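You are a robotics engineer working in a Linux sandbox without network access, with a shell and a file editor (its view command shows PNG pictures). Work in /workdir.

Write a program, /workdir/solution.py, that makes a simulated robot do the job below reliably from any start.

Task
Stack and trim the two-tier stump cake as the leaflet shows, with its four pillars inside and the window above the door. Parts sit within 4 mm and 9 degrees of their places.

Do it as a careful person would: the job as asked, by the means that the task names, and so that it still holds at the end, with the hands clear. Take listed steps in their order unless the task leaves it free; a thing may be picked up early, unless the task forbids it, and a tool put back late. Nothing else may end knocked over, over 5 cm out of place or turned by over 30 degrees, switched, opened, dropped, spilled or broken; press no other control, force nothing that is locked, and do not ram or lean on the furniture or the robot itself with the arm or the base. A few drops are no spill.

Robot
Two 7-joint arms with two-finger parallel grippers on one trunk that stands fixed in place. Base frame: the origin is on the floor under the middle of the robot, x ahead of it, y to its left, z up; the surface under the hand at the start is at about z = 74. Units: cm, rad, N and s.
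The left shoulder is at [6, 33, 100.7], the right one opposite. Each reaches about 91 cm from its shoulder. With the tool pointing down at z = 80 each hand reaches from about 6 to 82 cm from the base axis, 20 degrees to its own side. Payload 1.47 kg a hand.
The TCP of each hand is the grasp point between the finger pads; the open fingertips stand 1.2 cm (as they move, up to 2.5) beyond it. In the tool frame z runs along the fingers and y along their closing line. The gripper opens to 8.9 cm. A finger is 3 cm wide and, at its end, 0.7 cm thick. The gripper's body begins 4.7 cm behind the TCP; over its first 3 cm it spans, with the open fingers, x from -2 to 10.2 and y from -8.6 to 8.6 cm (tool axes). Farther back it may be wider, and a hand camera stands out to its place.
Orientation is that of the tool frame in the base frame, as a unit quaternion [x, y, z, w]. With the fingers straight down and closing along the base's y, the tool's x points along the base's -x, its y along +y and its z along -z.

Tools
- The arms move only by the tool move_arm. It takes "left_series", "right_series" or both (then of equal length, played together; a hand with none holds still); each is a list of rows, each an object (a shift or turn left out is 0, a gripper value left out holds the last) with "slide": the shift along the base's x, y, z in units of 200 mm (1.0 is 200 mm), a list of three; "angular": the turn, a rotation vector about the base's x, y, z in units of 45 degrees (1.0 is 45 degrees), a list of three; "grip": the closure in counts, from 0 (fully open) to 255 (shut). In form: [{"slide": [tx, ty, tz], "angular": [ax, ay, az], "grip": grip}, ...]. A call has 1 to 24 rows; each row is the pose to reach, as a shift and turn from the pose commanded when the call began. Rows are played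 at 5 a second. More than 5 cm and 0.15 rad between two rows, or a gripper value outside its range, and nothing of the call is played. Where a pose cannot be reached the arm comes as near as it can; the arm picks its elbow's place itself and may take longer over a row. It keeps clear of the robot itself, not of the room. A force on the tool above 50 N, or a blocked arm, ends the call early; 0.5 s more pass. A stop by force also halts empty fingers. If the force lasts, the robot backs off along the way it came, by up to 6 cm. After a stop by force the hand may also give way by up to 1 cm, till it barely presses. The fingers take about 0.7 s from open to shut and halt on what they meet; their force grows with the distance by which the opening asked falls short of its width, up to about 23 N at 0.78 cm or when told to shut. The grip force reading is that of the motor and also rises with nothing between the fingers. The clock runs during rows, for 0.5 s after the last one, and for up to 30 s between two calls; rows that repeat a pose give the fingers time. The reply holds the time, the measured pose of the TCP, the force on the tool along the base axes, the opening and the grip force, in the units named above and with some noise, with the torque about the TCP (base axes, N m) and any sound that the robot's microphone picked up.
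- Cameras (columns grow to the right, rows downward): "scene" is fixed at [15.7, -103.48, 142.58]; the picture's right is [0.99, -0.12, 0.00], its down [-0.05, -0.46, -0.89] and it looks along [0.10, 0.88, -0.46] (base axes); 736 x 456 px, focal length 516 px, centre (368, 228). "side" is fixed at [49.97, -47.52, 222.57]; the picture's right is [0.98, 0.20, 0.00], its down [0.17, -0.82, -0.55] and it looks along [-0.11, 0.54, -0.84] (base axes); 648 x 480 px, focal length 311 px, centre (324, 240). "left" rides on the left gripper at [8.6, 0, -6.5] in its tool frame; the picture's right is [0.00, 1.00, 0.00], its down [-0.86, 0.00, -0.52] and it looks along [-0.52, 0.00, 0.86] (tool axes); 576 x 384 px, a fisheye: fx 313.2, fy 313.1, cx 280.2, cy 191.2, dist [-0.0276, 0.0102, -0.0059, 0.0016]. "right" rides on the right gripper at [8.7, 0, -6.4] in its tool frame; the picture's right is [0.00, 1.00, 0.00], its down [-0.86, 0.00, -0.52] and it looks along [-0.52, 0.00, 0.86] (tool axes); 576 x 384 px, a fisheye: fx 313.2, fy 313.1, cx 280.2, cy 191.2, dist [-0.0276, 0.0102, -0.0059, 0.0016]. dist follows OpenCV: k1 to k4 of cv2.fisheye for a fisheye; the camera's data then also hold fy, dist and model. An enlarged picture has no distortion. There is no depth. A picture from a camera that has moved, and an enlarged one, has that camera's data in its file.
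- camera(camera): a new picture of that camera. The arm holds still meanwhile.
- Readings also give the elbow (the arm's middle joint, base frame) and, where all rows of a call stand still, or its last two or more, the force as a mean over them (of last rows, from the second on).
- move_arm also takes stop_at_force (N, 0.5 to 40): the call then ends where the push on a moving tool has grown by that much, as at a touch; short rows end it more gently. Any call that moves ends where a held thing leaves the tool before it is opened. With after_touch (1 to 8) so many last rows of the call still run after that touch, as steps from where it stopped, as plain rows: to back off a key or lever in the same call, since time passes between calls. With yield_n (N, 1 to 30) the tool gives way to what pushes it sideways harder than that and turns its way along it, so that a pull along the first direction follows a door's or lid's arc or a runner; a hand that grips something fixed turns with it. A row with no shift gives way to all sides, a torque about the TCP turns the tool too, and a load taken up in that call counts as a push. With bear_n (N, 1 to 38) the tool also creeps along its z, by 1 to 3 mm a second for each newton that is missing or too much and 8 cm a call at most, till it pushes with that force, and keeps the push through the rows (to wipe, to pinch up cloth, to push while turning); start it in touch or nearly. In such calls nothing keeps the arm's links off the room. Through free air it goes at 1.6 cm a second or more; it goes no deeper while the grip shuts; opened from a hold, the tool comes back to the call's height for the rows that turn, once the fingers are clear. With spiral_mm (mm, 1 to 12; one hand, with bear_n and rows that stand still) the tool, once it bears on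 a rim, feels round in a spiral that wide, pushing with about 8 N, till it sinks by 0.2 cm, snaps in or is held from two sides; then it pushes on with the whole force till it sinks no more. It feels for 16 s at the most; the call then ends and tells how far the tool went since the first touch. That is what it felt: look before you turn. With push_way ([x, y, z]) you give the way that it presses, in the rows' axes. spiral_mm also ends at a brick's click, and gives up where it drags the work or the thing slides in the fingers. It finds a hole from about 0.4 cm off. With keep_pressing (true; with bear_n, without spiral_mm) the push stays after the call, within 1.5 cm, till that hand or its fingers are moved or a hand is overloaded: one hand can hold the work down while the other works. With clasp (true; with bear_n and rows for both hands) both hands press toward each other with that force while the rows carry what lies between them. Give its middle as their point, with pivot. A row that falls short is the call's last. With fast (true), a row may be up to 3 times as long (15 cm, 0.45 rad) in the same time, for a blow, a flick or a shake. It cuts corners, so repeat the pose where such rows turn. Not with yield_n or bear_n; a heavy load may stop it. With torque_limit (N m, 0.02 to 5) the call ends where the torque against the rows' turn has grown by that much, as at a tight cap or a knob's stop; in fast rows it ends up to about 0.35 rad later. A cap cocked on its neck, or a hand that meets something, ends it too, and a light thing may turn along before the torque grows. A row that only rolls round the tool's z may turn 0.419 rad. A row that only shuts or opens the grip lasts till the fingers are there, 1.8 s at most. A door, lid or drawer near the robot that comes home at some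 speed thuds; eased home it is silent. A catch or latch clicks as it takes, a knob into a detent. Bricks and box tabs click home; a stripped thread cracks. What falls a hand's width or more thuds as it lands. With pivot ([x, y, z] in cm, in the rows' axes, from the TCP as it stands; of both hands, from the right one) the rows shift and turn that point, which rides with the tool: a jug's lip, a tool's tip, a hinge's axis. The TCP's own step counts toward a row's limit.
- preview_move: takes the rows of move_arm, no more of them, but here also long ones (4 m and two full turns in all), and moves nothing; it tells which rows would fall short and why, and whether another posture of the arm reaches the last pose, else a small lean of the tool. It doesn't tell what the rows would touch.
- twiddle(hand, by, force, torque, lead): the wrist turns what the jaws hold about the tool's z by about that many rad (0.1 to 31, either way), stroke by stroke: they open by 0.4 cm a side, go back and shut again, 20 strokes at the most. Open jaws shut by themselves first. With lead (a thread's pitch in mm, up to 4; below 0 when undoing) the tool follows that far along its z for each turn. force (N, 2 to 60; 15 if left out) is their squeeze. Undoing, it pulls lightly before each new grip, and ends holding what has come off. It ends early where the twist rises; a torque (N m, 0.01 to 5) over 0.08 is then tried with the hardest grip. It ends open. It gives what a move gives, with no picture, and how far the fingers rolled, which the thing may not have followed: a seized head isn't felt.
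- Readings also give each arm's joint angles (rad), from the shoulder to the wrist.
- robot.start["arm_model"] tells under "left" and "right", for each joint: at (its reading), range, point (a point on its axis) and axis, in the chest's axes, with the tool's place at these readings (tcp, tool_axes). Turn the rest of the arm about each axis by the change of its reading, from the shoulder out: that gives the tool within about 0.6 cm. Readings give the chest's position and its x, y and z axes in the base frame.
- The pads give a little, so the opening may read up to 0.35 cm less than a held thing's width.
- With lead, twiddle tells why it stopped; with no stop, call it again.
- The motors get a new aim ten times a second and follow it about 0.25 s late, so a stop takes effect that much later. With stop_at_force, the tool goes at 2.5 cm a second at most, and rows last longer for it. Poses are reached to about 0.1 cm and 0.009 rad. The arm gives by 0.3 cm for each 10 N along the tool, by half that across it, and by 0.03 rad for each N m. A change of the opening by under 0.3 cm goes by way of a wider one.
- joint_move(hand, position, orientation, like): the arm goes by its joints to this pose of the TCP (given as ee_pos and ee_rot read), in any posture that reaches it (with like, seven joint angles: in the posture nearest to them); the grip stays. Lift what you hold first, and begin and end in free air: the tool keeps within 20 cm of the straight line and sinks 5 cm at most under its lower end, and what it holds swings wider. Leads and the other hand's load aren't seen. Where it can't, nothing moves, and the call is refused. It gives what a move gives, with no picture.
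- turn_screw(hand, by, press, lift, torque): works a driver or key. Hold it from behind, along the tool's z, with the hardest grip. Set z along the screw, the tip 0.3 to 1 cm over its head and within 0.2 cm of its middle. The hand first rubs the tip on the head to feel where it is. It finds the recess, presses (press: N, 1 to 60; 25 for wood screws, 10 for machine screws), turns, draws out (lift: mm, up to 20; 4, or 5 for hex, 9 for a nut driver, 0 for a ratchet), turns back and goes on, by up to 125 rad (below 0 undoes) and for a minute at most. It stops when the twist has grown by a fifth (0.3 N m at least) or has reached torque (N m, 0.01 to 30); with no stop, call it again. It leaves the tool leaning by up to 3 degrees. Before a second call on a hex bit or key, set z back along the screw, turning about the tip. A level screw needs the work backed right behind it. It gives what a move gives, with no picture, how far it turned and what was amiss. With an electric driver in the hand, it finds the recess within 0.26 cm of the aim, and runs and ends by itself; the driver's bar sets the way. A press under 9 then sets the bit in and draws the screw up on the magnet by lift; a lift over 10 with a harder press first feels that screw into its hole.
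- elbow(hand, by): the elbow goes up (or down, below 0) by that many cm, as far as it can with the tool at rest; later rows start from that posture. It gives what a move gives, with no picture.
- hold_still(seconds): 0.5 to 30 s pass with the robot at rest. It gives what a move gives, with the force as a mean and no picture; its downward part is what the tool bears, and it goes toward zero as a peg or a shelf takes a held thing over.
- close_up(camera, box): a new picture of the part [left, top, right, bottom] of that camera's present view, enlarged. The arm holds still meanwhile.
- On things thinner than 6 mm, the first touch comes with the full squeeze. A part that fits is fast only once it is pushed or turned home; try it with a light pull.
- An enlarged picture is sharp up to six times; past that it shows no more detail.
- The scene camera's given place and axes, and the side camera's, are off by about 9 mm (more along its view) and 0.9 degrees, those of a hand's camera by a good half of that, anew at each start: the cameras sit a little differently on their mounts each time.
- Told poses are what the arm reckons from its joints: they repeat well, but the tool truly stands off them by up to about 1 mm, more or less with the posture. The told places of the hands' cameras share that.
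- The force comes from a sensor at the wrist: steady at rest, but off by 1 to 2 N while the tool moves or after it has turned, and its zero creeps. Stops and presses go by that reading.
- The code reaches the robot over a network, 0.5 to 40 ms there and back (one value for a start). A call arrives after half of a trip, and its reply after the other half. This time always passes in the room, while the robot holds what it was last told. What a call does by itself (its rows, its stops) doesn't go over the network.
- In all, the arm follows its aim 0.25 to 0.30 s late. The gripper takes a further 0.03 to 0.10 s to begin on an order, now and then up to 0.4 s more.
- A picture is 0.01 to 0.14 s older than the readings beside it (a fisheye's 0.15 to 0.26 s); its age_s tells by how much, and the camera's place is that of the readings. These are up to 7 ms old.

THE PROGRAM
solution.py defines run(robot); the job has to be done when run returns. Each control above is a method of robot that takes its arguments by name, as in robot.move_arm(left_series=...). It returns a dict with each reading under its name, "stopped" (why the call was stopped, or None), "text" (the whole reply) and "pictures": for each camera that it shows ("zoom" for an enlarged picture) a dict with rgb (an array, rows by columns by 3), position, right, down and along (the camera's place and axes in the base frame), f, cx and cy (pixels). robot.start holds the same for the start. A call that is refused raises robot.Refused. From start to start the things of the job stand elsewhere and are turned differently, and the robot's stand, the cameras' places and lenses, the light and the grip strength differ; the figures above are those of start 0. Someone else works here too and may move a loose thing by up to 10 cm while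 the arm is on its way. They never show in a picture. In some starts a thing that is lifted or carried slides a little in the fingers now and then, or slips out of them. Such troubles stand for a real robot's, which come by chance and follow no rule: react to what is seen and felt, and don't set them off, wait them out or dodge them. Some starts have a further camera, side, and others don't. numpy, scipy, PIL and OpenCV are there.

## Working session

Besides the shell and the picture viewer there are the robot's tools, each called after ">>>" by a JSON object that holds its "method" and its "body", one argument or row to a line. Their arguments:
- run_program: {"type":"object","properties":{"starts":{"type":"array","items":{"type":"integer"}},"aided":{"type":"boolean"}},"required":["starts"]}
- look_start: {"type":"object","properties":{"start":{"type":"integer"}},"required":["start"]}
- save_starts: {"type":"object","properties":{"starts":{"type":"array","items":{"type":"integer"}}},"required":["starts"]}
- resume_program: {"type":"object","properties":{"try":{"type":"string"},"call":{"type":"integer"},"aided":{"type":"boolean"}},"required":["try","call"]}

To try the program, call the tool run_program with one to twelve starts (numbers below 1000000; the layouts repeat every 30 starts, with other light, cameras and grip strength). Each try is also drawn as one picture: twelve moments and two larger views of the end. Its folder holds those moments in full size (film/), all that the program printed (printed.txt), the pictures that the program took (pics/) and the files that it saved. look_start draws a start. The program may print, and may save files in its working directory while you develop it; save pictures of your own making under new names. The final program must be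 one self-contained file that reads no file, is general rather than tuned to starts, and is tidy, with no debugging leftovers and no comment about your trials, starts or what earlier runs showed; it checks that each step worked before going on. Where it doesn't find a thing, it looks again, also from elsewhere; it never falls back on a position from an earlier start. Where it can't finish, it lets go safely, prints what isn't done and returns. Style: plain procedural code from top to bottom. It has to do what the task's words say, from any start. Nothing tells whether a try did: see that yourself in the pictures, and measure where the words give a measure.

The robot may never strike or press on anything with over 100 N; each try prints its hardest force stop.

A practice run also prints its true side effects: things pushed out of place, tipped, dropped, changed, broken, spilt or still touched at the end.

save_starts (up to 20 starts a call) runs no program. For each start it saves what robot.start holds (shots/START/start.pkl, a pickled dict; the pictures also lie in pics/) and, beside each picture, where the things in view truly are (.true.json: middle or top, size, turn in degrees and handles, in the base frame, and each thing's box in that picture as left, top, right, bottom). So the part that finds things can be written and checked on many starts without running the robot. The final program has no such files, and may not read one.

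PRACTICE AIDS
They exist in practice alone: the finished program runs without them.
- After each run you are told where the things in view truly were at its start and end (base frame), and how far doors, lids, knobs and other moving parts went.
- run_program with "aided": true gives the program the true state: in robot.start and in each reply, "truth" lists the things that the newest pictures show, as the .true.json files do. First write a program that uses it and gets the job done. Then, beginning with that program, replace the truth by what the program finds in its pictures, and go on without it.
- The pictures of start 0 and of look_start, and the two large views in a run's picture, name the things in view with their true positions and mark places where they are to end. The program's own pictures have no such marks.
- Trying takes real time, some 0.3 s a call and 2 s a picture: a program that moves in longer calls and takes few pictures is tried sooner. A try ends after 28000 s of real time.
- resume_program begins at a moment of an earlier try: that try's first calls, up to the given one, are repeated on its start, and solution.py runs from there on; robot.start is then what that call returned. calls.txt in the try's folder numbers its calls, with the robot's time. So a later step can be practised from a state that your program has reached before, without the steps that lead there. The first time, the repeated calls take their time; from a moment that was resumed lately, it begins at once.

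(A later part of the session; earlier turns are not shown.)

```bash
cd /workdir/runs; for r in 009_start1 009_start2 009_start4; do echo "#### $r"; grep -n "" $r/log.txt | sed -n '/=== tier/,$p' | cut -d: -f2- | grep -v "recognise\|find_boards" | cut -c1-170 | head -64; done
```

```text
#### 009_start1
 159   250 fit_part === tier
 167   265    find_tier -> tier [51.0, -36.0, 78.01] h-85.0 t0.0 0.86
 167   265    fit measure_tier [-0.13, 0.07, -0.1, 0.7, 0.7, -3.3] sup 0.77
 167   265  plan_for -> right fam13 c0.4 final True w8.9 pick [52.15, -33.81, 82.23] h61.7 t179.0 put [49.82, -2.87, 88.65] h58.0 t180.0
 171   271   fit grasp+ [-0.02, 0.02, 0.01, 0.3, -0.0, 0.6] sup 0.80
 171   271   fit grasp+ [-0.81, 0.01, 0.01, 0.3, -0.0, 0.7] sup 0.79
 171   271   fit grasp+ [0.57, -0.06, -0.0, -0.2, -0.1, 0.3] sup 0.42
 171   271   fit grasp+ [-0.02, -0.77, 0.01, 0.3, -0.2, -0.0] sup 0.81
 171   271   fit grasp+ [-0.03, 0.82, 0.01, 0.3, -0.1, 0.4] sup 0.79
 176   281  grasp -> True open 7.85 at [51.04, -35.84, 77.91] h-87.8 t1.3 ERR [0.11, 0.21, -0.04] yaw -88/-88 tilt 1/0
 178   284  insert -> FALSE
 178   284  take_stock 
 179   286     stop stopped (right hand): the held thing left the tool; the commanded pose is now the measured None [50.94, -30.16, 92.18] F [0.7, 1.4, 2.0]
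 180   288    free_move -> FAILED right to [42.79, -21.0, 101.45] h-0.0 t165.0 from [42.61, -21.33, 101.06] h-0.1 t165.4
 200   312   find_tier -> cake [46.4, -4.8, 84.21] h-92.5 t0.0 0.67
 200   312   find_tier -> tier [61.17, -67.2, 76.51] h-142.5 t0.0 0.40
 200   312    fit find_rack [-0.18, 0.08, 0.0, -0.0, -0.0, -0.5] sup 0.46
 200   312   find_rack -> [56.84, 23.59, 74.01] h-88.5 t0.0
 208   336    find_tier -> tier [58.77, -69.8, 77.26] h-145.0 t0.0 0.32
 208   336    fit measure_tier [-0.17, -0.16, 0.22, -3.0, 1.6, 1.6] sup 0.27
 208   336   measure_tier -> FALSE
 208   336   take_stock 
 230   366    find_tier -> cake [46.6, -4.8, 84.21] h-92.5 t0.0 0.66
 230   366    find_tier -> tier [60.77, 21.6, 75.01] h90.0 t0.0 0.42
 230   366     fit find_rack [0.07, 0.1, 0.0, 0.0, -0.0, 1.7] sup 0.47
 230   366    find_rack -> [56.87, 23.53, 74.01] h-88.3 t0.0
 238   389    find_tier -> tier [61.17, 23.8, 76.51] h57.5 t0.0 0.39
 238   389    fit measure_tier [0.01, -0.06, 0.64, 1.4, 0.4, -0.2] sup 0.25
 238   389   measure_tier -> FALSE
 238   389   take_stock 
 258   415    find_tier -> cake [46.4, -4.8, 84.21] h-92.5 t0.0 0.68
 258   415    find_tier -> tier [67.97, 8.8, 78.01] h-30.0 t0.0 0.44
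 258   415     fit find_rack [-0.38, 0.08, 0.0, -0.0, -0.0, -0.3] sup 0.58
 258   415    find_rack -> [56.84, 23.58, 74.01] h-88.3 t0.0
 266   438    find_tier -> tier [69.37, 6.8, 79.51] h55.0 t0.0 0.37
 266   438    fit measure_tier [0.25, 0.31, 0.25, 1.0, -1.8, 0.1] sup 0.34
 266   438   measure_tier -> FALSE
 266   438  locate -> FALSE
 266   438 fit_part -> FAILED
#### 009_start2
 163   246 fit_part === tier
 171   257    find_tier -> tier [65.2, -22.2, 77.98] h-65.0 t0.0 0.86
 171   257    fit measure_tier [-0.13, 0.16, 0.02, 0.4, 0.9, -4.6] sup 0.81
 171   257  plan_for -> right fam3 c1.2 final True w8.9 pick [63.33, -23.48, 82.26] h-144.6 t179.0 put [59.62, 3.25, 88.62] h-165.5 t180.0
 175   263   fit grasp+ [-0.02, -0.07, 0.04, -1.0, 0.3, 0.4] sup 0.68
 175   263   fit grasp+ [-0.73, -0.0, 0.01, -0.6, -0.2, 0.5] sup 0.58
 175   263   fit grasp+ [0.71, -0.12, 0.01, -0.2, -0.2, 0.6] sup 0.74
 175   263   fit grasp+ [-0.06, -0.1, 0.0, -0.0, -0.0, 0.4] sup 0.27
 175   263   fit grasp+ [-0.1, 0.66, 0.01, -0.2, -0.3, 0.6] sup 0.75
 180   272  grasp -> True open 7.68 at [65.26, -22.09, 78.04] h-69.2 t0.3 ERR [-0.03, -0.09, 0.09] yaw -69/-69 tilt 0/0
 184   278    fit measure_base [0.06, -0.01, 0.02, 0.0, 0.0, -0.1] sup 0.99
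 184   278   measure_base -> True ERR [-0.07, -0.19, 0.0] yaw -91/-91 tilt 0/0
 185   278    REFUSED joint_move it found no way there; nothing moved
 188   282    fit measure_held [-0.02, -0.03, 0.05, -0.1, 0.1, 0.2] sup 0.87
 188   282   measure_held -> True ERR [-0.02, 0.01, 0.1] yaw -91/-92 tilt 0/0
 191   286    stop touch 2.5 [59.67, 3.31, 90.07] F [0.1, -0.1, -1.9]
 194   290    stop touch 2.5 [59.54, 3.18, 90.15] F [-0.2, -0.2, -1.8]
 194   290   feel_in -> FAILED
 195   291  insert -> FALSE
 195   291  take_stock 
 215   320   find_tier -> cake [59.8, 3.8, 84.18] h-92.5 t0.0 0.63
 215   320   find_tier -> tier [71.04, -59.2, 77.98] h-142.5 t0.0 0.39
 215   320    fit find_rack [0.06, 0.0, -0.0, -0.0, -0.0, 1.6] sup 0.51
 215   320   find_rack -> [61.24, 32.34, 73.97] h-92.4 t0.0
 215   320   take_stock 
 235   356    find_tier -> cake [59.8, 4.0, 84.18] h-90.0 t0.0 0.62
 235   356    find_tier -> tier [66.04, 37.8, 74.98] h90.0 t0.0 0.44
 235   356     fit find_rack [0.05, 0.08, 0.0, -0.0, -0.0, 0.8] sup 0.39
 235   356    find_rack -> [61.32, 32.34, 73.98] h-93.2 t0.0
 243   378    find_tier -> tier [65.04, 34.2, 75.73] h42.5 t0.0 0.37
 243   378    fit measure_tier [-0.19, -0.27, -0.37, -0.4, -1.0, -0.6] sup 0.34
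 243   378   measure_tier -> FALSE
 243   378   take_stock 
 263   406    find_tier -> cake [59.8, 3.8, 84.18] h-90.0 t0.0 0.63
 263   406    find_tier -> tier [67.04, 32.6, 76.48] h80.0 t0.0 0.41
 263   406     fit find_rack [-0.21, 0.21, 0.0, -0.0, -0.0, -0.7] sup 0.48
 263   406    find_rack -> [61.25, 32.4, 73.98] h-92.7 t0.0
 271   427    find_tier -> tier [66.24, 29.6, 77.98] h62.5 t0.0 0.40
 271   427    fit measure_tier [0.09, 0.04, 0.23, 2.7, 2.9, 1.0] sup 0.36
 271   427   measure_tier -> FALSE
 271   427  locate -> FALSE
 271   427 fit_part -> FAILED
#### 009_start4
 160   255 fit_part === tier
 168   266    find_tier -> tier [61.6, -32.0, 78.01] h-107.5 t0.0 0.88
 168   266    fit measure_tier [-0.21, 0.09, 0.02, 0.3, 0.2, -3.6] sup 0.96
 168   266  plan_for -> right fam1 c0.4 final True w8.9 pick [59.79, -30.42, 82.31] h143.9 t179.7 put [51.85, 0.66, 88.66] h165.7 t180.0
 172   274   fit grasp+ [-0.06, 0.08, 0.05, 0.2, 0.8, 0.0] sup 0.86
 177   283  grasp -> True open 7.92 at [61.69, -31.74, 78.09] h-111.0 t0.6 ERR [0.11, 0.14, 0.14] yaw -111/-111 tilt 1/0
 182   290    fit measure_base [-0.03, -0.05, 0.01, -0.0, -0.0, 0.3] sup 1.00
 182   290   measure_base -> True ERR [0.02, 0.18, 0.03] yaw -89/-89 tilt 0/0
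 184   292    fit measure_held [0.08, 0.14, 0.08, 0.1, -0.1, 0.0] sup 0.94
 184   292   measure_held -> True ERR [-0.01, 0.18, 0.16] yaw -89/-89 tilt 0/1
 187   298    stop touch 2.5 [51.85, 0.48, 89.51] F [0.1, 0.2, -3.1]
 190   304    stop touch 2.5 [51.73, 0.55, 89.54] F [0.7, 0.2, -2.5]
 193   308    stop touch 2.5 [52.11, 0.44, 90.04] F [0.2, -0.3, -1.4]
 196   312    stop touch 2.5 [51.98, 0.68, 90.07] F [0.1, 0.2, -2.2]
 199   316    stop touch 2.5 [51.91, 0.3, 90.02] F [-0.1, 0.0, -2.0]
 202   322    stop touch 2.5 [51.56, 0.58, 89.62] F [0.8, 0.5, -2.2]
 205   326    stop touch 2.5 [52.38, 0.43, 90.08] F [0.1, 0.2, -2.0]
 206   327   feel_in -> FAILED
 209   331    fit measure_base [0.06, -0.01, -0.01, -0.0, -0.0, -0.0] sup 1.00
 209   331   measure_base -> True ERR [0.02, 0.11, 0.02] yaw -89/-89 tilt 0/0
 211   333    fit measure_held [-0.0, 0.02, -0.0, -0.1, -0.1, 0.3] sup 0.94
 211   333   measure_held -> True ERR [-0.04, 0.27, 0.15] yaw -89/-89 tilt 1/1
 214   339    stop touch 2.5 [51.87, 0.51, 89.54] F [0.1, 0.6, -2.7]
 217   344    stop touch 2.5 [51.69, 0.51, 89.51] F [1.0, 1.4, -2.5]
 220   349    stop touch 2.5 [52.16, 0.45, 90.07] F [0.2, -0.2, -2.2]
 223   353    stop touch 2.5 [51.92, 0.56, 89.7] F [0.1, -0.1, -3.3]
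 226   358    stop touch 2.5 [51.8, 0.29, 90.06] F [0.1, -0.2, -2.0]
 229   362    stop touch 2.5 [51.53, 0.55, 90.09] F [-0.1, 0.2, -2.1]
 232   367    stop touch 2.5 [52.27, 0.38, 90.06] F [0.2, 0.1, -2.3]
 233   368   feel_in -> FAILED
 236   371    fit measure_base [-0.01, 0.03, 0.01, 0.0, -0.0, -0.0] sup 1.00
 236   371   measure_base -> True ERR [0.04, 0.12, 0.03] yaw -89/-89 tilt 0/0
 238   373    fit measure_held [0.03, 0.02, 0.01, 0.0, 0.3, 0.1] sup 0.94
 238   373   measure_held -> True ERR [-0.01, 0.28, 0.19] yaw -89/-89 tilt 0/0
 241   379    stop touch 2.5 [51.92, 0.5, 89.59] F [-0.1, 0.7, -2.5]
 244   384   feel_in -> in at [-0.14, -0.14, 0.54, -0.1, 0.2, -0.2]
 246   386    stop touch 3 [51.78, 0.47, 89.47] F [1.5, 2.9, -1.1]
 249   390    stop touch 3 [51.68, 0.49, 89.55] F [1.9, 3.2, -1.2]
 251   392    stop touch 4 [51.78, 0.47, 89.62] F [1.0, 3.6, -1.6]
 254   396    stop touch 3 [51.68, 0.47, 89.59] F [2.8, 3.3, -0.8]
 256   398    stop touch 4 [51.73, 0.46, 89.63] F [1.6, 3.5, -1.6]
 256   398   push_home -> False end [-0.08, -0.22, 0.67, -0.1, 0.2, 0.3]
 257   399  insert -> FALSE
 257   399  set_down [61.69, -31.74, 78.09] h-111.0 t0.6
 261   403    fit measure_held [0.0, -0.02, 0.07, 0.2, -0.4, -0.3] sup 0.83
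 261   403   measure_held -> True ERR [0.01, 0.22, 0.1] yaw -111/-111 tilt 0/1
 263   408   stop touch 2.5 [59.92, -30.63, 82.84] F [0.1, 0.0, -2.4]
 271   418    find_tier -> tier [61.84, -32.2, 77.41] h-107.5 t0.0 0.81
 271   418    fit measure_tier [0.1, -0.27, 0.49, -2.4, -4.3, -1.7] sup 0.50
 271   418   measure_tier -> FALSE
 271   418   take_stock 
 291   445    find_tier -> cake [52.0, 0.0, 84.21] h-90.0 t0.0 0.68
 291   445    find_tier -> tier [61.87, -32.0, 78.01] h-102.5 t0.0 0.76
 291   445     fit find_rack [-0.13, -0.02, -0.0, -0.0, -0.0, 0.2] sup 0.49
 291   445    find_rack -> [60.85, 33.13, 74.01] h-87.8 t0.0
 299   467    find_tier -> tier [61.87, -32.0, 78.01] h-105.0 t0.0 0.86
 299   467    fit measure_tier [0.4, -0.05, 0.07, -0.6, -4.5, -3.8] sup 0.48
 299   467   measure_tier -> FALSE
 299   467   take_stock 
 319   492    find_tier -> cake [52.0, 0.0, 84.21] h-87.5 t0.0 0.68
 319   492    find_tier -> tier [61.87, -32.0, 78.01] h-102.5 t0.0 0.76
 319   492     fit find_rack [-0.06, 0.14, -0.0, -0.0, -0.0, -0.0] sup 0.36
 319   492    find_rack -> [60.81, 33.07, 74.01] h-88.0 t0.0
 327   512    find_tier -> tier [61.87, -32.0, 78.01] h-105.0 t0.0 0.87
```

```bash
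cd /workdir/runs; for r in 009_start1 009_start2 009_start4; do echo "#### $r"; sed -n '1,/=== tier/p' $r/log.txt | grep "ERR\|calibrate ->\|feel_in\|stop\|REFUSED\|FAIL" | cut -c1-150; done
```

```text
#### 009_start1
  19    26 calibrate -> right [46.47, -4.84, 84.21] h-92.2 t0.0 mount [-0.3, 0.36, 0.42, 0.2, -0.1, -0.1]
  39    56 calibrate -> left [46.29, -4.93, 84.16] h-92.0 t0.0 mount [0.22, -0.17, 0.14, 0.3, -0.3, 0.0]
  69   108  grasp -> True open 1.80 at [59.42, 31.45, 74.51] h-88.2 t0.3 ERR [0.14, 0.14, -0.01] yaw -88/-88 tilt 0/0
  75   116   measure_base -> True ERR [-0.09, 0.13, 0.01] yaw -92/-92 tilt 0/0
  77   118   measure_held -> True ERR [0.22, 0.12, 0.05] yaw -137/-137 tilt 0/0
  80   124   feel_in -> in at [-0.04, -0.0, 8.45, 0.2, 0.1, 0.2]
  83   132    stop touch 3 [50.73, -2.94, 87.19] F [1.4, 0.1, -0.2]
  86   135  sits -> home [-0.07, 0.06, 0.19, -0.0, -0.1, -0.0] ERR [0.09, 0.08, 0.17] yaw -137/-140 tilt 0/0
  94   147  grasp -> True open 1.73 at [59.53, 26.22, 74.51] h-88.2 t0.3 ERR [0.05, 0.11, -0.01] yaw -88/-88 tilt 0/0
 100   156   measure_base -> True ERR [-0.05, 0.16, 0.01] yaw -92/-92 tilt 0/0
 102   157   measure_held -> True ERR [0.14, 0.18, 0.07] yaw -122/-122 tilt 0/1
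 105   163   feel_in -> in at [-0.02, -0.03, 8.41, -0.3, -0.1, 0.1]
 111   175  sits -> home [0.03, 0.01, 0.01, -0.0, 0.0, 0.0] ERR [0.07, 0.08, 0.0] yaw -122/-113 tilt 0/0
 119   187  grasp -> True open 1.73 at [59.7, 21.09, 74.51] h-88.2 t0.3 ERR [0.12, 0.17, -0.01] yaw -88/-88 tilt 0/0
 125   195   measure_base -> True ERR [-0.06, 0.15, 0.02] yaw -92/-92 tilt 0/0
 127   197   measure_held -> True ERR [0.12, 0.14, -0.0] yaw -137/-137 tilt 0/0
 130   202   feel_in -> in at [0.04, 0.02, 8.39, -0.2, -0.3, -0.4]
 136   214  sits -> home [0.0, 0.02, 0.08, -0.0, 0.0, 0.0] ERR [0.13, 0.13, 0.07] yaw -137/-137 tilt 0/0
 143   226  grasp -> True open 1.73 at [59.83, 15.84, 74.51] h-88.2 t0.3 ERR [0.15, 0.13, -0.01] yaw -88/-88 tilt 0/0
 148   231   measure_base -> True ERR [-0.06, 0.17, 0.02] yaw -92/-92 tilt 0/0
 150   233   measure_held -> True ERR [0.11, 0.08, -0.01] yaw -137/-138 tilt 0/1
 153   239   feel_in -> in at [0.0, -0.0, 8.44, 0.1, -0.1, -0.2]
 159   250  sits -> home [0.07, 0.1, 0.02, -0.1, 0.1, -0.0] ERR [0.09, 0.13, 0.01] yaw -137/-151 tilt 0/0
#### 009_start2
  19    23 calibrate -> right [59.84, 3.9, 84.18] h-90.5 t0.0 mount [0.4, -0.35, -0.48, 0.2, -0.1, 0.2]
  39    48 calibrate -> left [59.82, 4.01, 84.12] h-90.5 t0.0 mount [-0.44, 0.3, 0.36, -0.2, 0.5, 0.2]
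  69   100  grasp -> True open 1.80 at [64.31, 40.01, 74.48] h-92.7 t0.2 ERR [-0.09, -0.08, -0.05] yaw -93/-93 tilt 0/0
  75   107   measure_base -> True ERR [-0.06, -0.11, -0.02] yaw -90/-91 tilt 0/0
  77   109   measure_held -> True ERR [-0.04, -0.09, -0.05] yaw -46/-46 tilt 0/0
  80   114   feel_in -> in at [-0.0, -0.01, 8.42, 0.0, -0.2, -0.2]
  86   126  sits -> home [0.01, 0.02, 0.03, -0.0, 0.0, -0.0] ERR [-0.01, -0.13, -0.02] yaw -45/-45 tilt 0/0
  94   138  grasp -> True open 1.80 at [64.09, 34.81, 74.48] h-92.7 t0.2 ERR [-0.1, -0.08, -0.05] yaw -93/-93 tilt 0/0
 100   145   measure_base -> True ERR [-0.07, -0.1, -0.03] yaw -90/-91 tilt 0/0
 102   147   measure_held -> True ERR [-0.05, -0.16, 0.0] yaw -61/-61 tilt 0/0
 105   152   feel_in -> in at [0.05, 0.06, 8.37, -0.1, -0.1, -0.3]
 111   164  sits -> home [0.01, 0.0, 0.07, -0.0, 0.0, -0.0] ERR [0.03, -0.05, 0.01] yaw -60/-60 tilt 0/0
 119   177  grasp -> True open 1.80 at [63.87, 29.67, 74.48] h-92.7 t0.2 ERR [-0.01, -0.02, -0.05] yaw -93/-93 tilt 0/0
 125   185   measure_base -> True ERR [-0.06, -0.19, -0.02] yaw -90/-91 tilt 0/0
 127   187   measure_held -> True ERR [0.0, -0.03, -0.05] yaw -105/-105 tilt 0/0
 130   192   feel_in -> in at [-0.04, 0.02, 8.39, 0.1, -0.1, -0.3]
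 139   208  sits -> home [-0.16, -0.09, 0.11, 0.0, -0.1, 0.0] ERR [0.01, -0.11, 0.06] yaw -105/-111 tilt 0/0
 147   222  grasp -> True open 1.72 at [63.65, 24.46, 74.48] h-92.7 t0.2 ERR [-0.03, -0.03, -0.05] yaw -93/-93 tilt 0/0
 152   228   measure_base -> True ERR [-0.06, -0.13, -0.01] yaw -90/-91 tilt 0/0
 154   230   measure_held -> True ERR [0.11, -0.09, -0.02] yaw 164/164 tilt 0/0
 157   235   feel_in -> in at [-0.08, 0.03, 8.46, 0.0, 0.3, 0.2]
 163   246  sits -> home [-0.02, 0.04, 0.02, -0.0, -0.0, -0.0] ERR [0.03, -0.08, -0.02] yaw 165/153 tilt 0/0
#### 009_start4
  19    24 calibrate -> right [52.07, 0.03, 84.21] h-89.0 t0.0 mount [0.6, 0.16, 0.03, -0.3, 0.4, -0.1]
  39    51 calibrate -> left [51.89, -0.01, 84.19] h-89.3 t0.0 mount [-0.18, 0.57, 0.0, 0.0, -0.4, -0.3]
  69   106  grasp -> True open 1.80 at [63.33, 40.91, 74.52] h-87.9 t0.1 ERR [0.14, 0.01, -0.01] yaw -88/-88 tilt 0/0
  75   113   measure_base -> True ERR [0.08, 0.14, 0.01] yaw -89/-89 tilt 0/0
  77   114   measure_held -> True ERR [0.1, 0.06, 0.01] yaw -119/-133 tilt 0/1
  80   120   feel_in -> in at [0.01, 0.04, 8.41, 0.2, 0.3, 0.0]
  83   128    stop touch 3 [56.3, 2.22, 87.25] F [-0.2, -1.5, -0.1]
  86   131  sits -> home [0.04, -0.04, 0.08, 0.0, 0.0, -0.0] ERR [0.11, 0.08, 0.07] yaw -119/-142 tilt 0/0
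  94   145  grasp -> True open 1.80 at [63.5, 35.72, 74.52] h-87.9 t0.1 ERR [0.11, 0.02, -0.01] yaw -88/-88 tilt 0/0
 100   156   measure_base -> True ERR [0.04, 0.12, 0.02] yaw -89/-89 tilt 0/0
 102   158   measure_held -> True ERR [0.17, 0.03, 0.08] yaw -29/-29 tilt 0/0
 105   164   feel_in -> in at [-0.05, -0.1, 8.43, -0.0, -0.1, 0.0]
 111   175  sits -> home [0.05, -0.04, 0.05, 0.0, 0.0, 0.0] ERR [0.11, 0.11, 0.04] yaw -29/-29 tilt 0/0
 119   192  grasp -> True open 1.80 at [63.74, 30.54, 74.52] h-87.9 t0.1 ERR [0.14, 0.03, -0.01] yaw -88/-88 tilt 0/0
 125   198   measure_base -> True ERR [0.06, 0.15, 0.02] yaw -89/-89 tilt 0/0
 127   200   measure_held -> True ERR [0.08, 0.0, 0.04] yaw -120/-119 tilt 0/0
 130   206   feel_in -> in at [0.05, -0.04, 8.4, -0.1, -0.2, -0.4]
 136   217  sits -> home [0.03, -0.06, 0.03, 0.1, 0.0, -0.0] ERR [0.06, 0.16, 0.03] yaw -119/-116 tilt 0/0
 144   231  grasp -> True open 1.80 at [63.95, 25.34, 74.52] h-87.9 t0.1 ERR [0.16, 0.03, -0.01] yaw -88/-88 tilt 0/0
 149   236   measure_base -> True ERR [0.07, 0.14, 0.02] yaw -89/-89 tilt 0/0
 151   238   measure_held -> True ERR [0.14, -0.01, -0.01] yaw -119/-119 tilt 0/0
 154   244   feel_in -> in at [0.01, -0.04, 8.36, -0.0, -0.2, -0.1]
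 160   255  sits -> home [-0.02, -0.01, 0.05, 0.0, -0.0, -0.0] ERR [0.1, 0.06, 0.05] yaw -119/-114 tilt 0/0
```

```bash
cd /workdir/dev && wc -l src/*.py && cat src/a_base.py
```

```text
  213 src/a_base.py
  212 src/b_vision.py
  268 src/c_arm.py
  332 src/d_find.py
  487 src/e_task.py
 1512 total
"""Stack and trim the two-tier stump cake.

The hand cameras are calibrated on the cake's holes. Each part is then found by its colour,
measured by fitting its outline, gripped, measured again in the fingers, felt into its hole
or slot and checked in a picture. Units are cm, N and degrees; joint angles are in rad.
A pose is a 4 x 4 matrix, a shape is a list of convex solids.
"""
import itertools
import math

import cv2
import numpy as np
from numpy.linalg import inv, norm
from scipy import ndimage
from scipy.optimize import least_squares
from scipy.spatial import ConvexHull
from scipy.spatial.transform import Rotation

HANDS = ("right", "left")
state = {}


# ---------------------------------------------------------------- poses and solids

def shift(x=0.0, y=0.0, z=0.0):
    pose = np.eye(4)
    pose[:3, 3] = x, y, z
    return pose


def turn(x=0.0, y=0.0, z=0.0):
    """The pose that turns by a rotation vector."""
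    pose = np.eye(4)
    pose[:3, :3] = cv2.Rodrigues(np.radians([x, y, z], dtype=float))[0]
    return pose


def turn_of(pose):
    return np.degrees(Rotation.from_matrix(pose[..., :3, :3]).as_rotvec())


def motion(six):
    return shift(*six[:3]) @ turn(*six[3:6])


def apply(pose, points):
    return np.asarray(points, float) @ pose[:3, :3].T + pose[:3, 3]


def tilt_of(pose):
    return math.degrees(math.acos(np.clip(pose[2, 2], -1, 1)))


def aim(heading, pitch=0.0, roll=0.0):
    """Fingers down, the camera looking toward heading, the fingers leaning that way by pitch."""
    return turn(z=heading) @ turn(y=-pitch) @ turn(x=roll) @ np.diag([-1.0, 1, -1, 1])


def box(xs, ys, zs):
    return np.array(list(itertools.product(xs, ys, zs)), float)


def lathe(profile, x=0.0, y=0.0, sides=24):
    """Corners of a round body, from (radius, height) pairs."""
    angles = np.arange(sides) * 2 * math.pi / sides
    return np.array([(x + r * math.cos(a), y + r * math.sin(a), z) for r, z in profile for a in angles])


def shelf(half_width, half_depth, middle, layers):
    """Corners of an elliptic plate that is cut off at y = 0, from (height, inset) pairs."""
    cut = math.asin(-middle / half_depth)
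    return np.array([((half_width - inset) * math.cos(a), middle + (half_depth - inset) * math.sin(a), z)
                     for a in np.linspace(math.pi - cut, 2 * math.pi + cut, 20) for z, inset in layers])


def arch(layers):
    """Corners of the door's round-topped plate, from (depth, inset) pairs."""
    return np.array([corner for y, inset in layers for a in np.linspace(0, math.pi, 11)
                     for corner in (((1.78 - inset) * math.cos(a), y, z)
                                    for z in (inset - 2.71, 0.69 + (1.78 - inset) * math.sin(a)))])


def solid(colour, *corners, sharp=True):
    """A convex solid. The outline of a sharp one is exact enough to be fitted to pictures."""
    corners = np.vstack(corners)
    middle = (corners.min(0) + corners.max(0)) / 2
    return dict(colour=colour, corners=corners, sharp=sharp, middle=middle,
                size=norm(corners - middle, axis=1).max(),
                planes=np.unique(ConvexHull(corners).equations.round(5), axis=0))


def hole(x, y, z, radius):
    return solid("dark", lathe([(radius, z), (radius, z + 0.005)], x, y))


def moved(piece, change):
    return solid(piece["colour"], apply(change, piece["corners"]), sharp=piece["sharp"])


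def placed(shape, pose):
    return [(pose, piece) for piece in shape]


def cast(bodies, eye, rays):
    """For each ray, the index of the first of the placed solids that it meets, and how far away."""
    first, far = np.full(len(rays), -1), np.full(len(rays), np.inf)
    for index, (pose, piece) in enumerate(bodies):
        origin = (eye - pose[:3, 3]) @ pose[:3, :3]
        to_middle = piece["middle"] - origin
        along = rays @ (pose[:3, :3] @ to_middle)
        near = np.flatnonzero(along ** 2 > to_middle @ to_middle - piece["size"] ** 2)
        if len(near):
            normals, offsets = piece["planes"][:, :3], piece["planes"][:, 3]
            slope = rays[near] @ (pose[:3, :3] @ normals.T) + 1e-12
            meet = -(normals @ origin + offsets) / slope
            enter = np.where(slope < 0, meet, -np.inf).max(1)
            hit = (enter > 0) & (enter < far[near]) & (enter < np.where(slope > 0, meet, np.inf).min(1))
            first[near[hit]], far[near[hit]] = index, enter[hit]
    return first, far


def clearance(points, bodies, radii=0.0, enough=4.0):
    """The least distance, up to enough, between some points or balls and the placed solids."""
    least = enough
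    radii = np.broadcast_to(radii, len(points))
    low, high = (points - radii[:, None]).min(0), (points + radii[:, None]).max(0)
    for pose, piece in bodies:
        middle = pose[:3, :3] @ piece["middle"] + pose[:3, 3]
        if norm(middle - np.clip(middle, low, high)) > piece["size"] + least:
            continue
        near = ((points - middle) ** 2).sum(1) < (piece["size"] + max(least, 0) + radii) ** 2
        if near.any():
            local = (points[near] - pose[:3, 3]) @ pose[:3, :3]
            outside = (local @ piece["planes"][:, :3].T + piece["planes"][:, 3]).max(1)
            least = min(least, (outside - radii[near]).min())
    return least


def skin(piece, spacing):
    """Points spread over the surface of a solid."""
    found = [piece["corners"]]
    for a, b, c in piece["corners"][ConvexHull(piece["corners"]).simplices]:
        n = math.ceil(2 * max(norm(a - b), norm(b - c), norm(c - a)) / spacing)
        found.append([a + (b - a) * i / n + (c - a) * j / n for i in range(n + 1) for j in range(n + 1 - i)])
    found = np.vstack(found)
    first = np.unique(np.floor(found / spacing), axis=0, return_index=True)[1]
    return found[np.union1d(first, np.arange(len(piece["corners"])))]


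# ---------------------------------------------------------------- shapes of the things

CAKE_HEIGHT = 10.2
PILLAR_HOLES = [(-2.103, 4.208), (2.103, 4.208), (-2.103, 0.0), (2.103, 0.0)]
TOADSTOOL_HOLES = [(-5.205, -5.413), (5.011, -5.611)]
CANDLE_HOLES = [(0.0, -1.4), (-2.4, 0.4), (2.4, 0.4)]
DOOR_SLOT = shift(0, -9.3, -6.26)
FUNGUS_SLOTS = [turn(z=angle) @ shift(0, -radius, height)
                for angle, radius, height in ((68.0, 9.35, -6.06), (45.5, 9.3, -3.88), (-45.5, 9.22, -3.88))]
TIER_SEAT = shift(0, 2.104, 0.15)
TIER_HEIGHT = 6.3
RACK_PLACES = {"pillar": [(x, 2.8) for x in (-7.8, -2.6, 2.6, 7.8)], "candle": [(x, -2.8) for x in (-3.0, 1.0, 5.0)]}
RACK_FLOOR, RACK_TOP = 0.5, 2.8

TAB = [solid("plain", box((-0.78, 0.78), (0, 2.32), zs), box((-0.48, 0.48), (2.78,), zs), sharp=sharp)
       for zs, sharp in (((0.21, 0.23), True), ((-0.21, 0.21), False), ((-0.23, -0.21), True))]
SHAPES = {
    "cake": [solid("plain", lathe([(9.35, -9), (9.35, 0)], sides=40), sharp=False),
             solid("plain", lathe([(13, -CAKE_HEIGHT), (13, -9)], sides=48), sharp=False)]
    + [hole(x, y, 0, 1.09) for x, y in PILLAR_HOLES] + [hole(x, y, 0, 0.46) for x, y in TOADSTOOL_HOLES],
    "tier": [solid("white", lathe([(6, 0.28), (6, 0.3)], sides=64)),
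             solid("plain", lathe([(6, 0), (6, 0.28)], sides=32), sharp=False),
             solid("plain", lathe([(4.47, 0.3), (4.47, TIER_HEIGHT)], sides=32), sharp=False)]
    + [hole(x, y, TIER_HEIGHT, 0.625) for x, y in CANDLE_HOLES],
    "pillar": [solid("white", lathe([(0.8, 0), (0.9, 0.1), (0.9, 9.05), (0.8, 9.15)])),
               hole(0, 0, 9.15, 0.68), hole(0, 0, -0.005, 0.68)],
    "candle": [solid("yellow", lathe([(0.45, 0), (0.45, 6.4), (0.25, 6.8)], sides=16))],
    "door": [solid("teal", arch(((0, 0.06), (-0.06, 0), (-0.94, 0), (-1, 0.06)))),
             solid("plain", box((-1.95, 1.95), (-2.72, -1.06), (-2.7, -2.07)))] + TAB,
    "fungus": [solid("orange", shelf(1.9, 1.43, -1.01, ((0.61, 0), (0.74, 0)))),
               solid("rust", shelf(1.06, 0.8, -0.56, ((0.74, 0), (0.88, 0)))),
               solid("plain", shelf(2.38, 1.79, -1.27, ((-0.55, 0.05), (-0.5, 0), (0.48, 0), (0.61, 0.13))))] + TAB,
    "toadstool": [solid("red", lathe([(1.38, 2.19), (1.61, 2.44), (1.58, 2.89), (1.39, 3.39), (0.89, 3.79), (0.1, 3.93)])),
                  solid("white", lathe([(0.81, 0), (0.86, 0.5), (0.62, 2.19)], sides=16)),
                  solid("plain", lathe([(0.06, -2.13), (0.28, -1.71), (0.28, 0)], sides=12))],
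    "rack": [solid("plain", box((-11.5, 11.5), (-5, 5), (0, RACK_TOP)))],
    "ring": [solid("plain", lathe([(4.3, 0), (4.3, 4)]), sharp=False)],
    "room": [solid("table", box((-60, 20), (-150, 150), (-5, 0))),
             solid("wall", box((19.5, 25), (-150, 150), (0, 100))),
             solid("wall", box((0, 20), (-21.5, 21.5), (0,)), box((18.3, 20), (-21.5, 21.5), (27,)))],
}

FULL_OPEN = 8.88
FINGER = [solid("hand", box((-1.55, 1.55), (0, 0.85), (0,)), box((-1.55, 1.55), (0, 1.55), (-1.6, -4.1))),
          solid("hand", box((-1.45, 1.45), (0, 1.9), (-4.1,)), box((-1.45, 1.45), (0, 4.4), (-8.3, -9.5)))]
PALM = [solid("hand", box((-2.3, 2.3), (-5, 5), (-4.7,)), box((-3.8, 3.8), (-5.2, 5.2), (-9, -16))),
        solid("hand", box((7.2, 11), (-1.6, 1.6), (-10, -6.3)), box((3, 8), (-1.6, 1.6), (-13,))),
        solid("hand", box((-5.8, -3), (-1.7, 1.7), (-12.2, -7.8)))]
FINGER_SKIN = np.vstack([skin(FINGER[0], 0.6), skin(FINGER[1], 1.3)])
PALM_SKIN = np.vstack([skin(piece, 1.6) for piece in PALM])
LENS = np.array([[0, -0.8562, -0.5167, 8.65], [1, 0, 0, 0], [0, -0.5167, 0.8562, -6.45], [0, 0, 0, 1]])


def fingertip(opening):
    """How far the fingertips stand beyond the TCP: they swing on links."""
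    return math.sqrt(5.5 ** 2 - (3.5465 - (FULL_OPEN - opening) / 2) ** 2) - 3.004


def finger_poses(opening):
    return [turn(z=side) @ shift(0, opening / 2, fingertip(opening)) for side in (0, 180)]


def hand_skin(opening):
    return np.vstack([PALM_SKIN] + [apply(pose, FINGER_SKIN) for pose in finger_poses(opening)])
```

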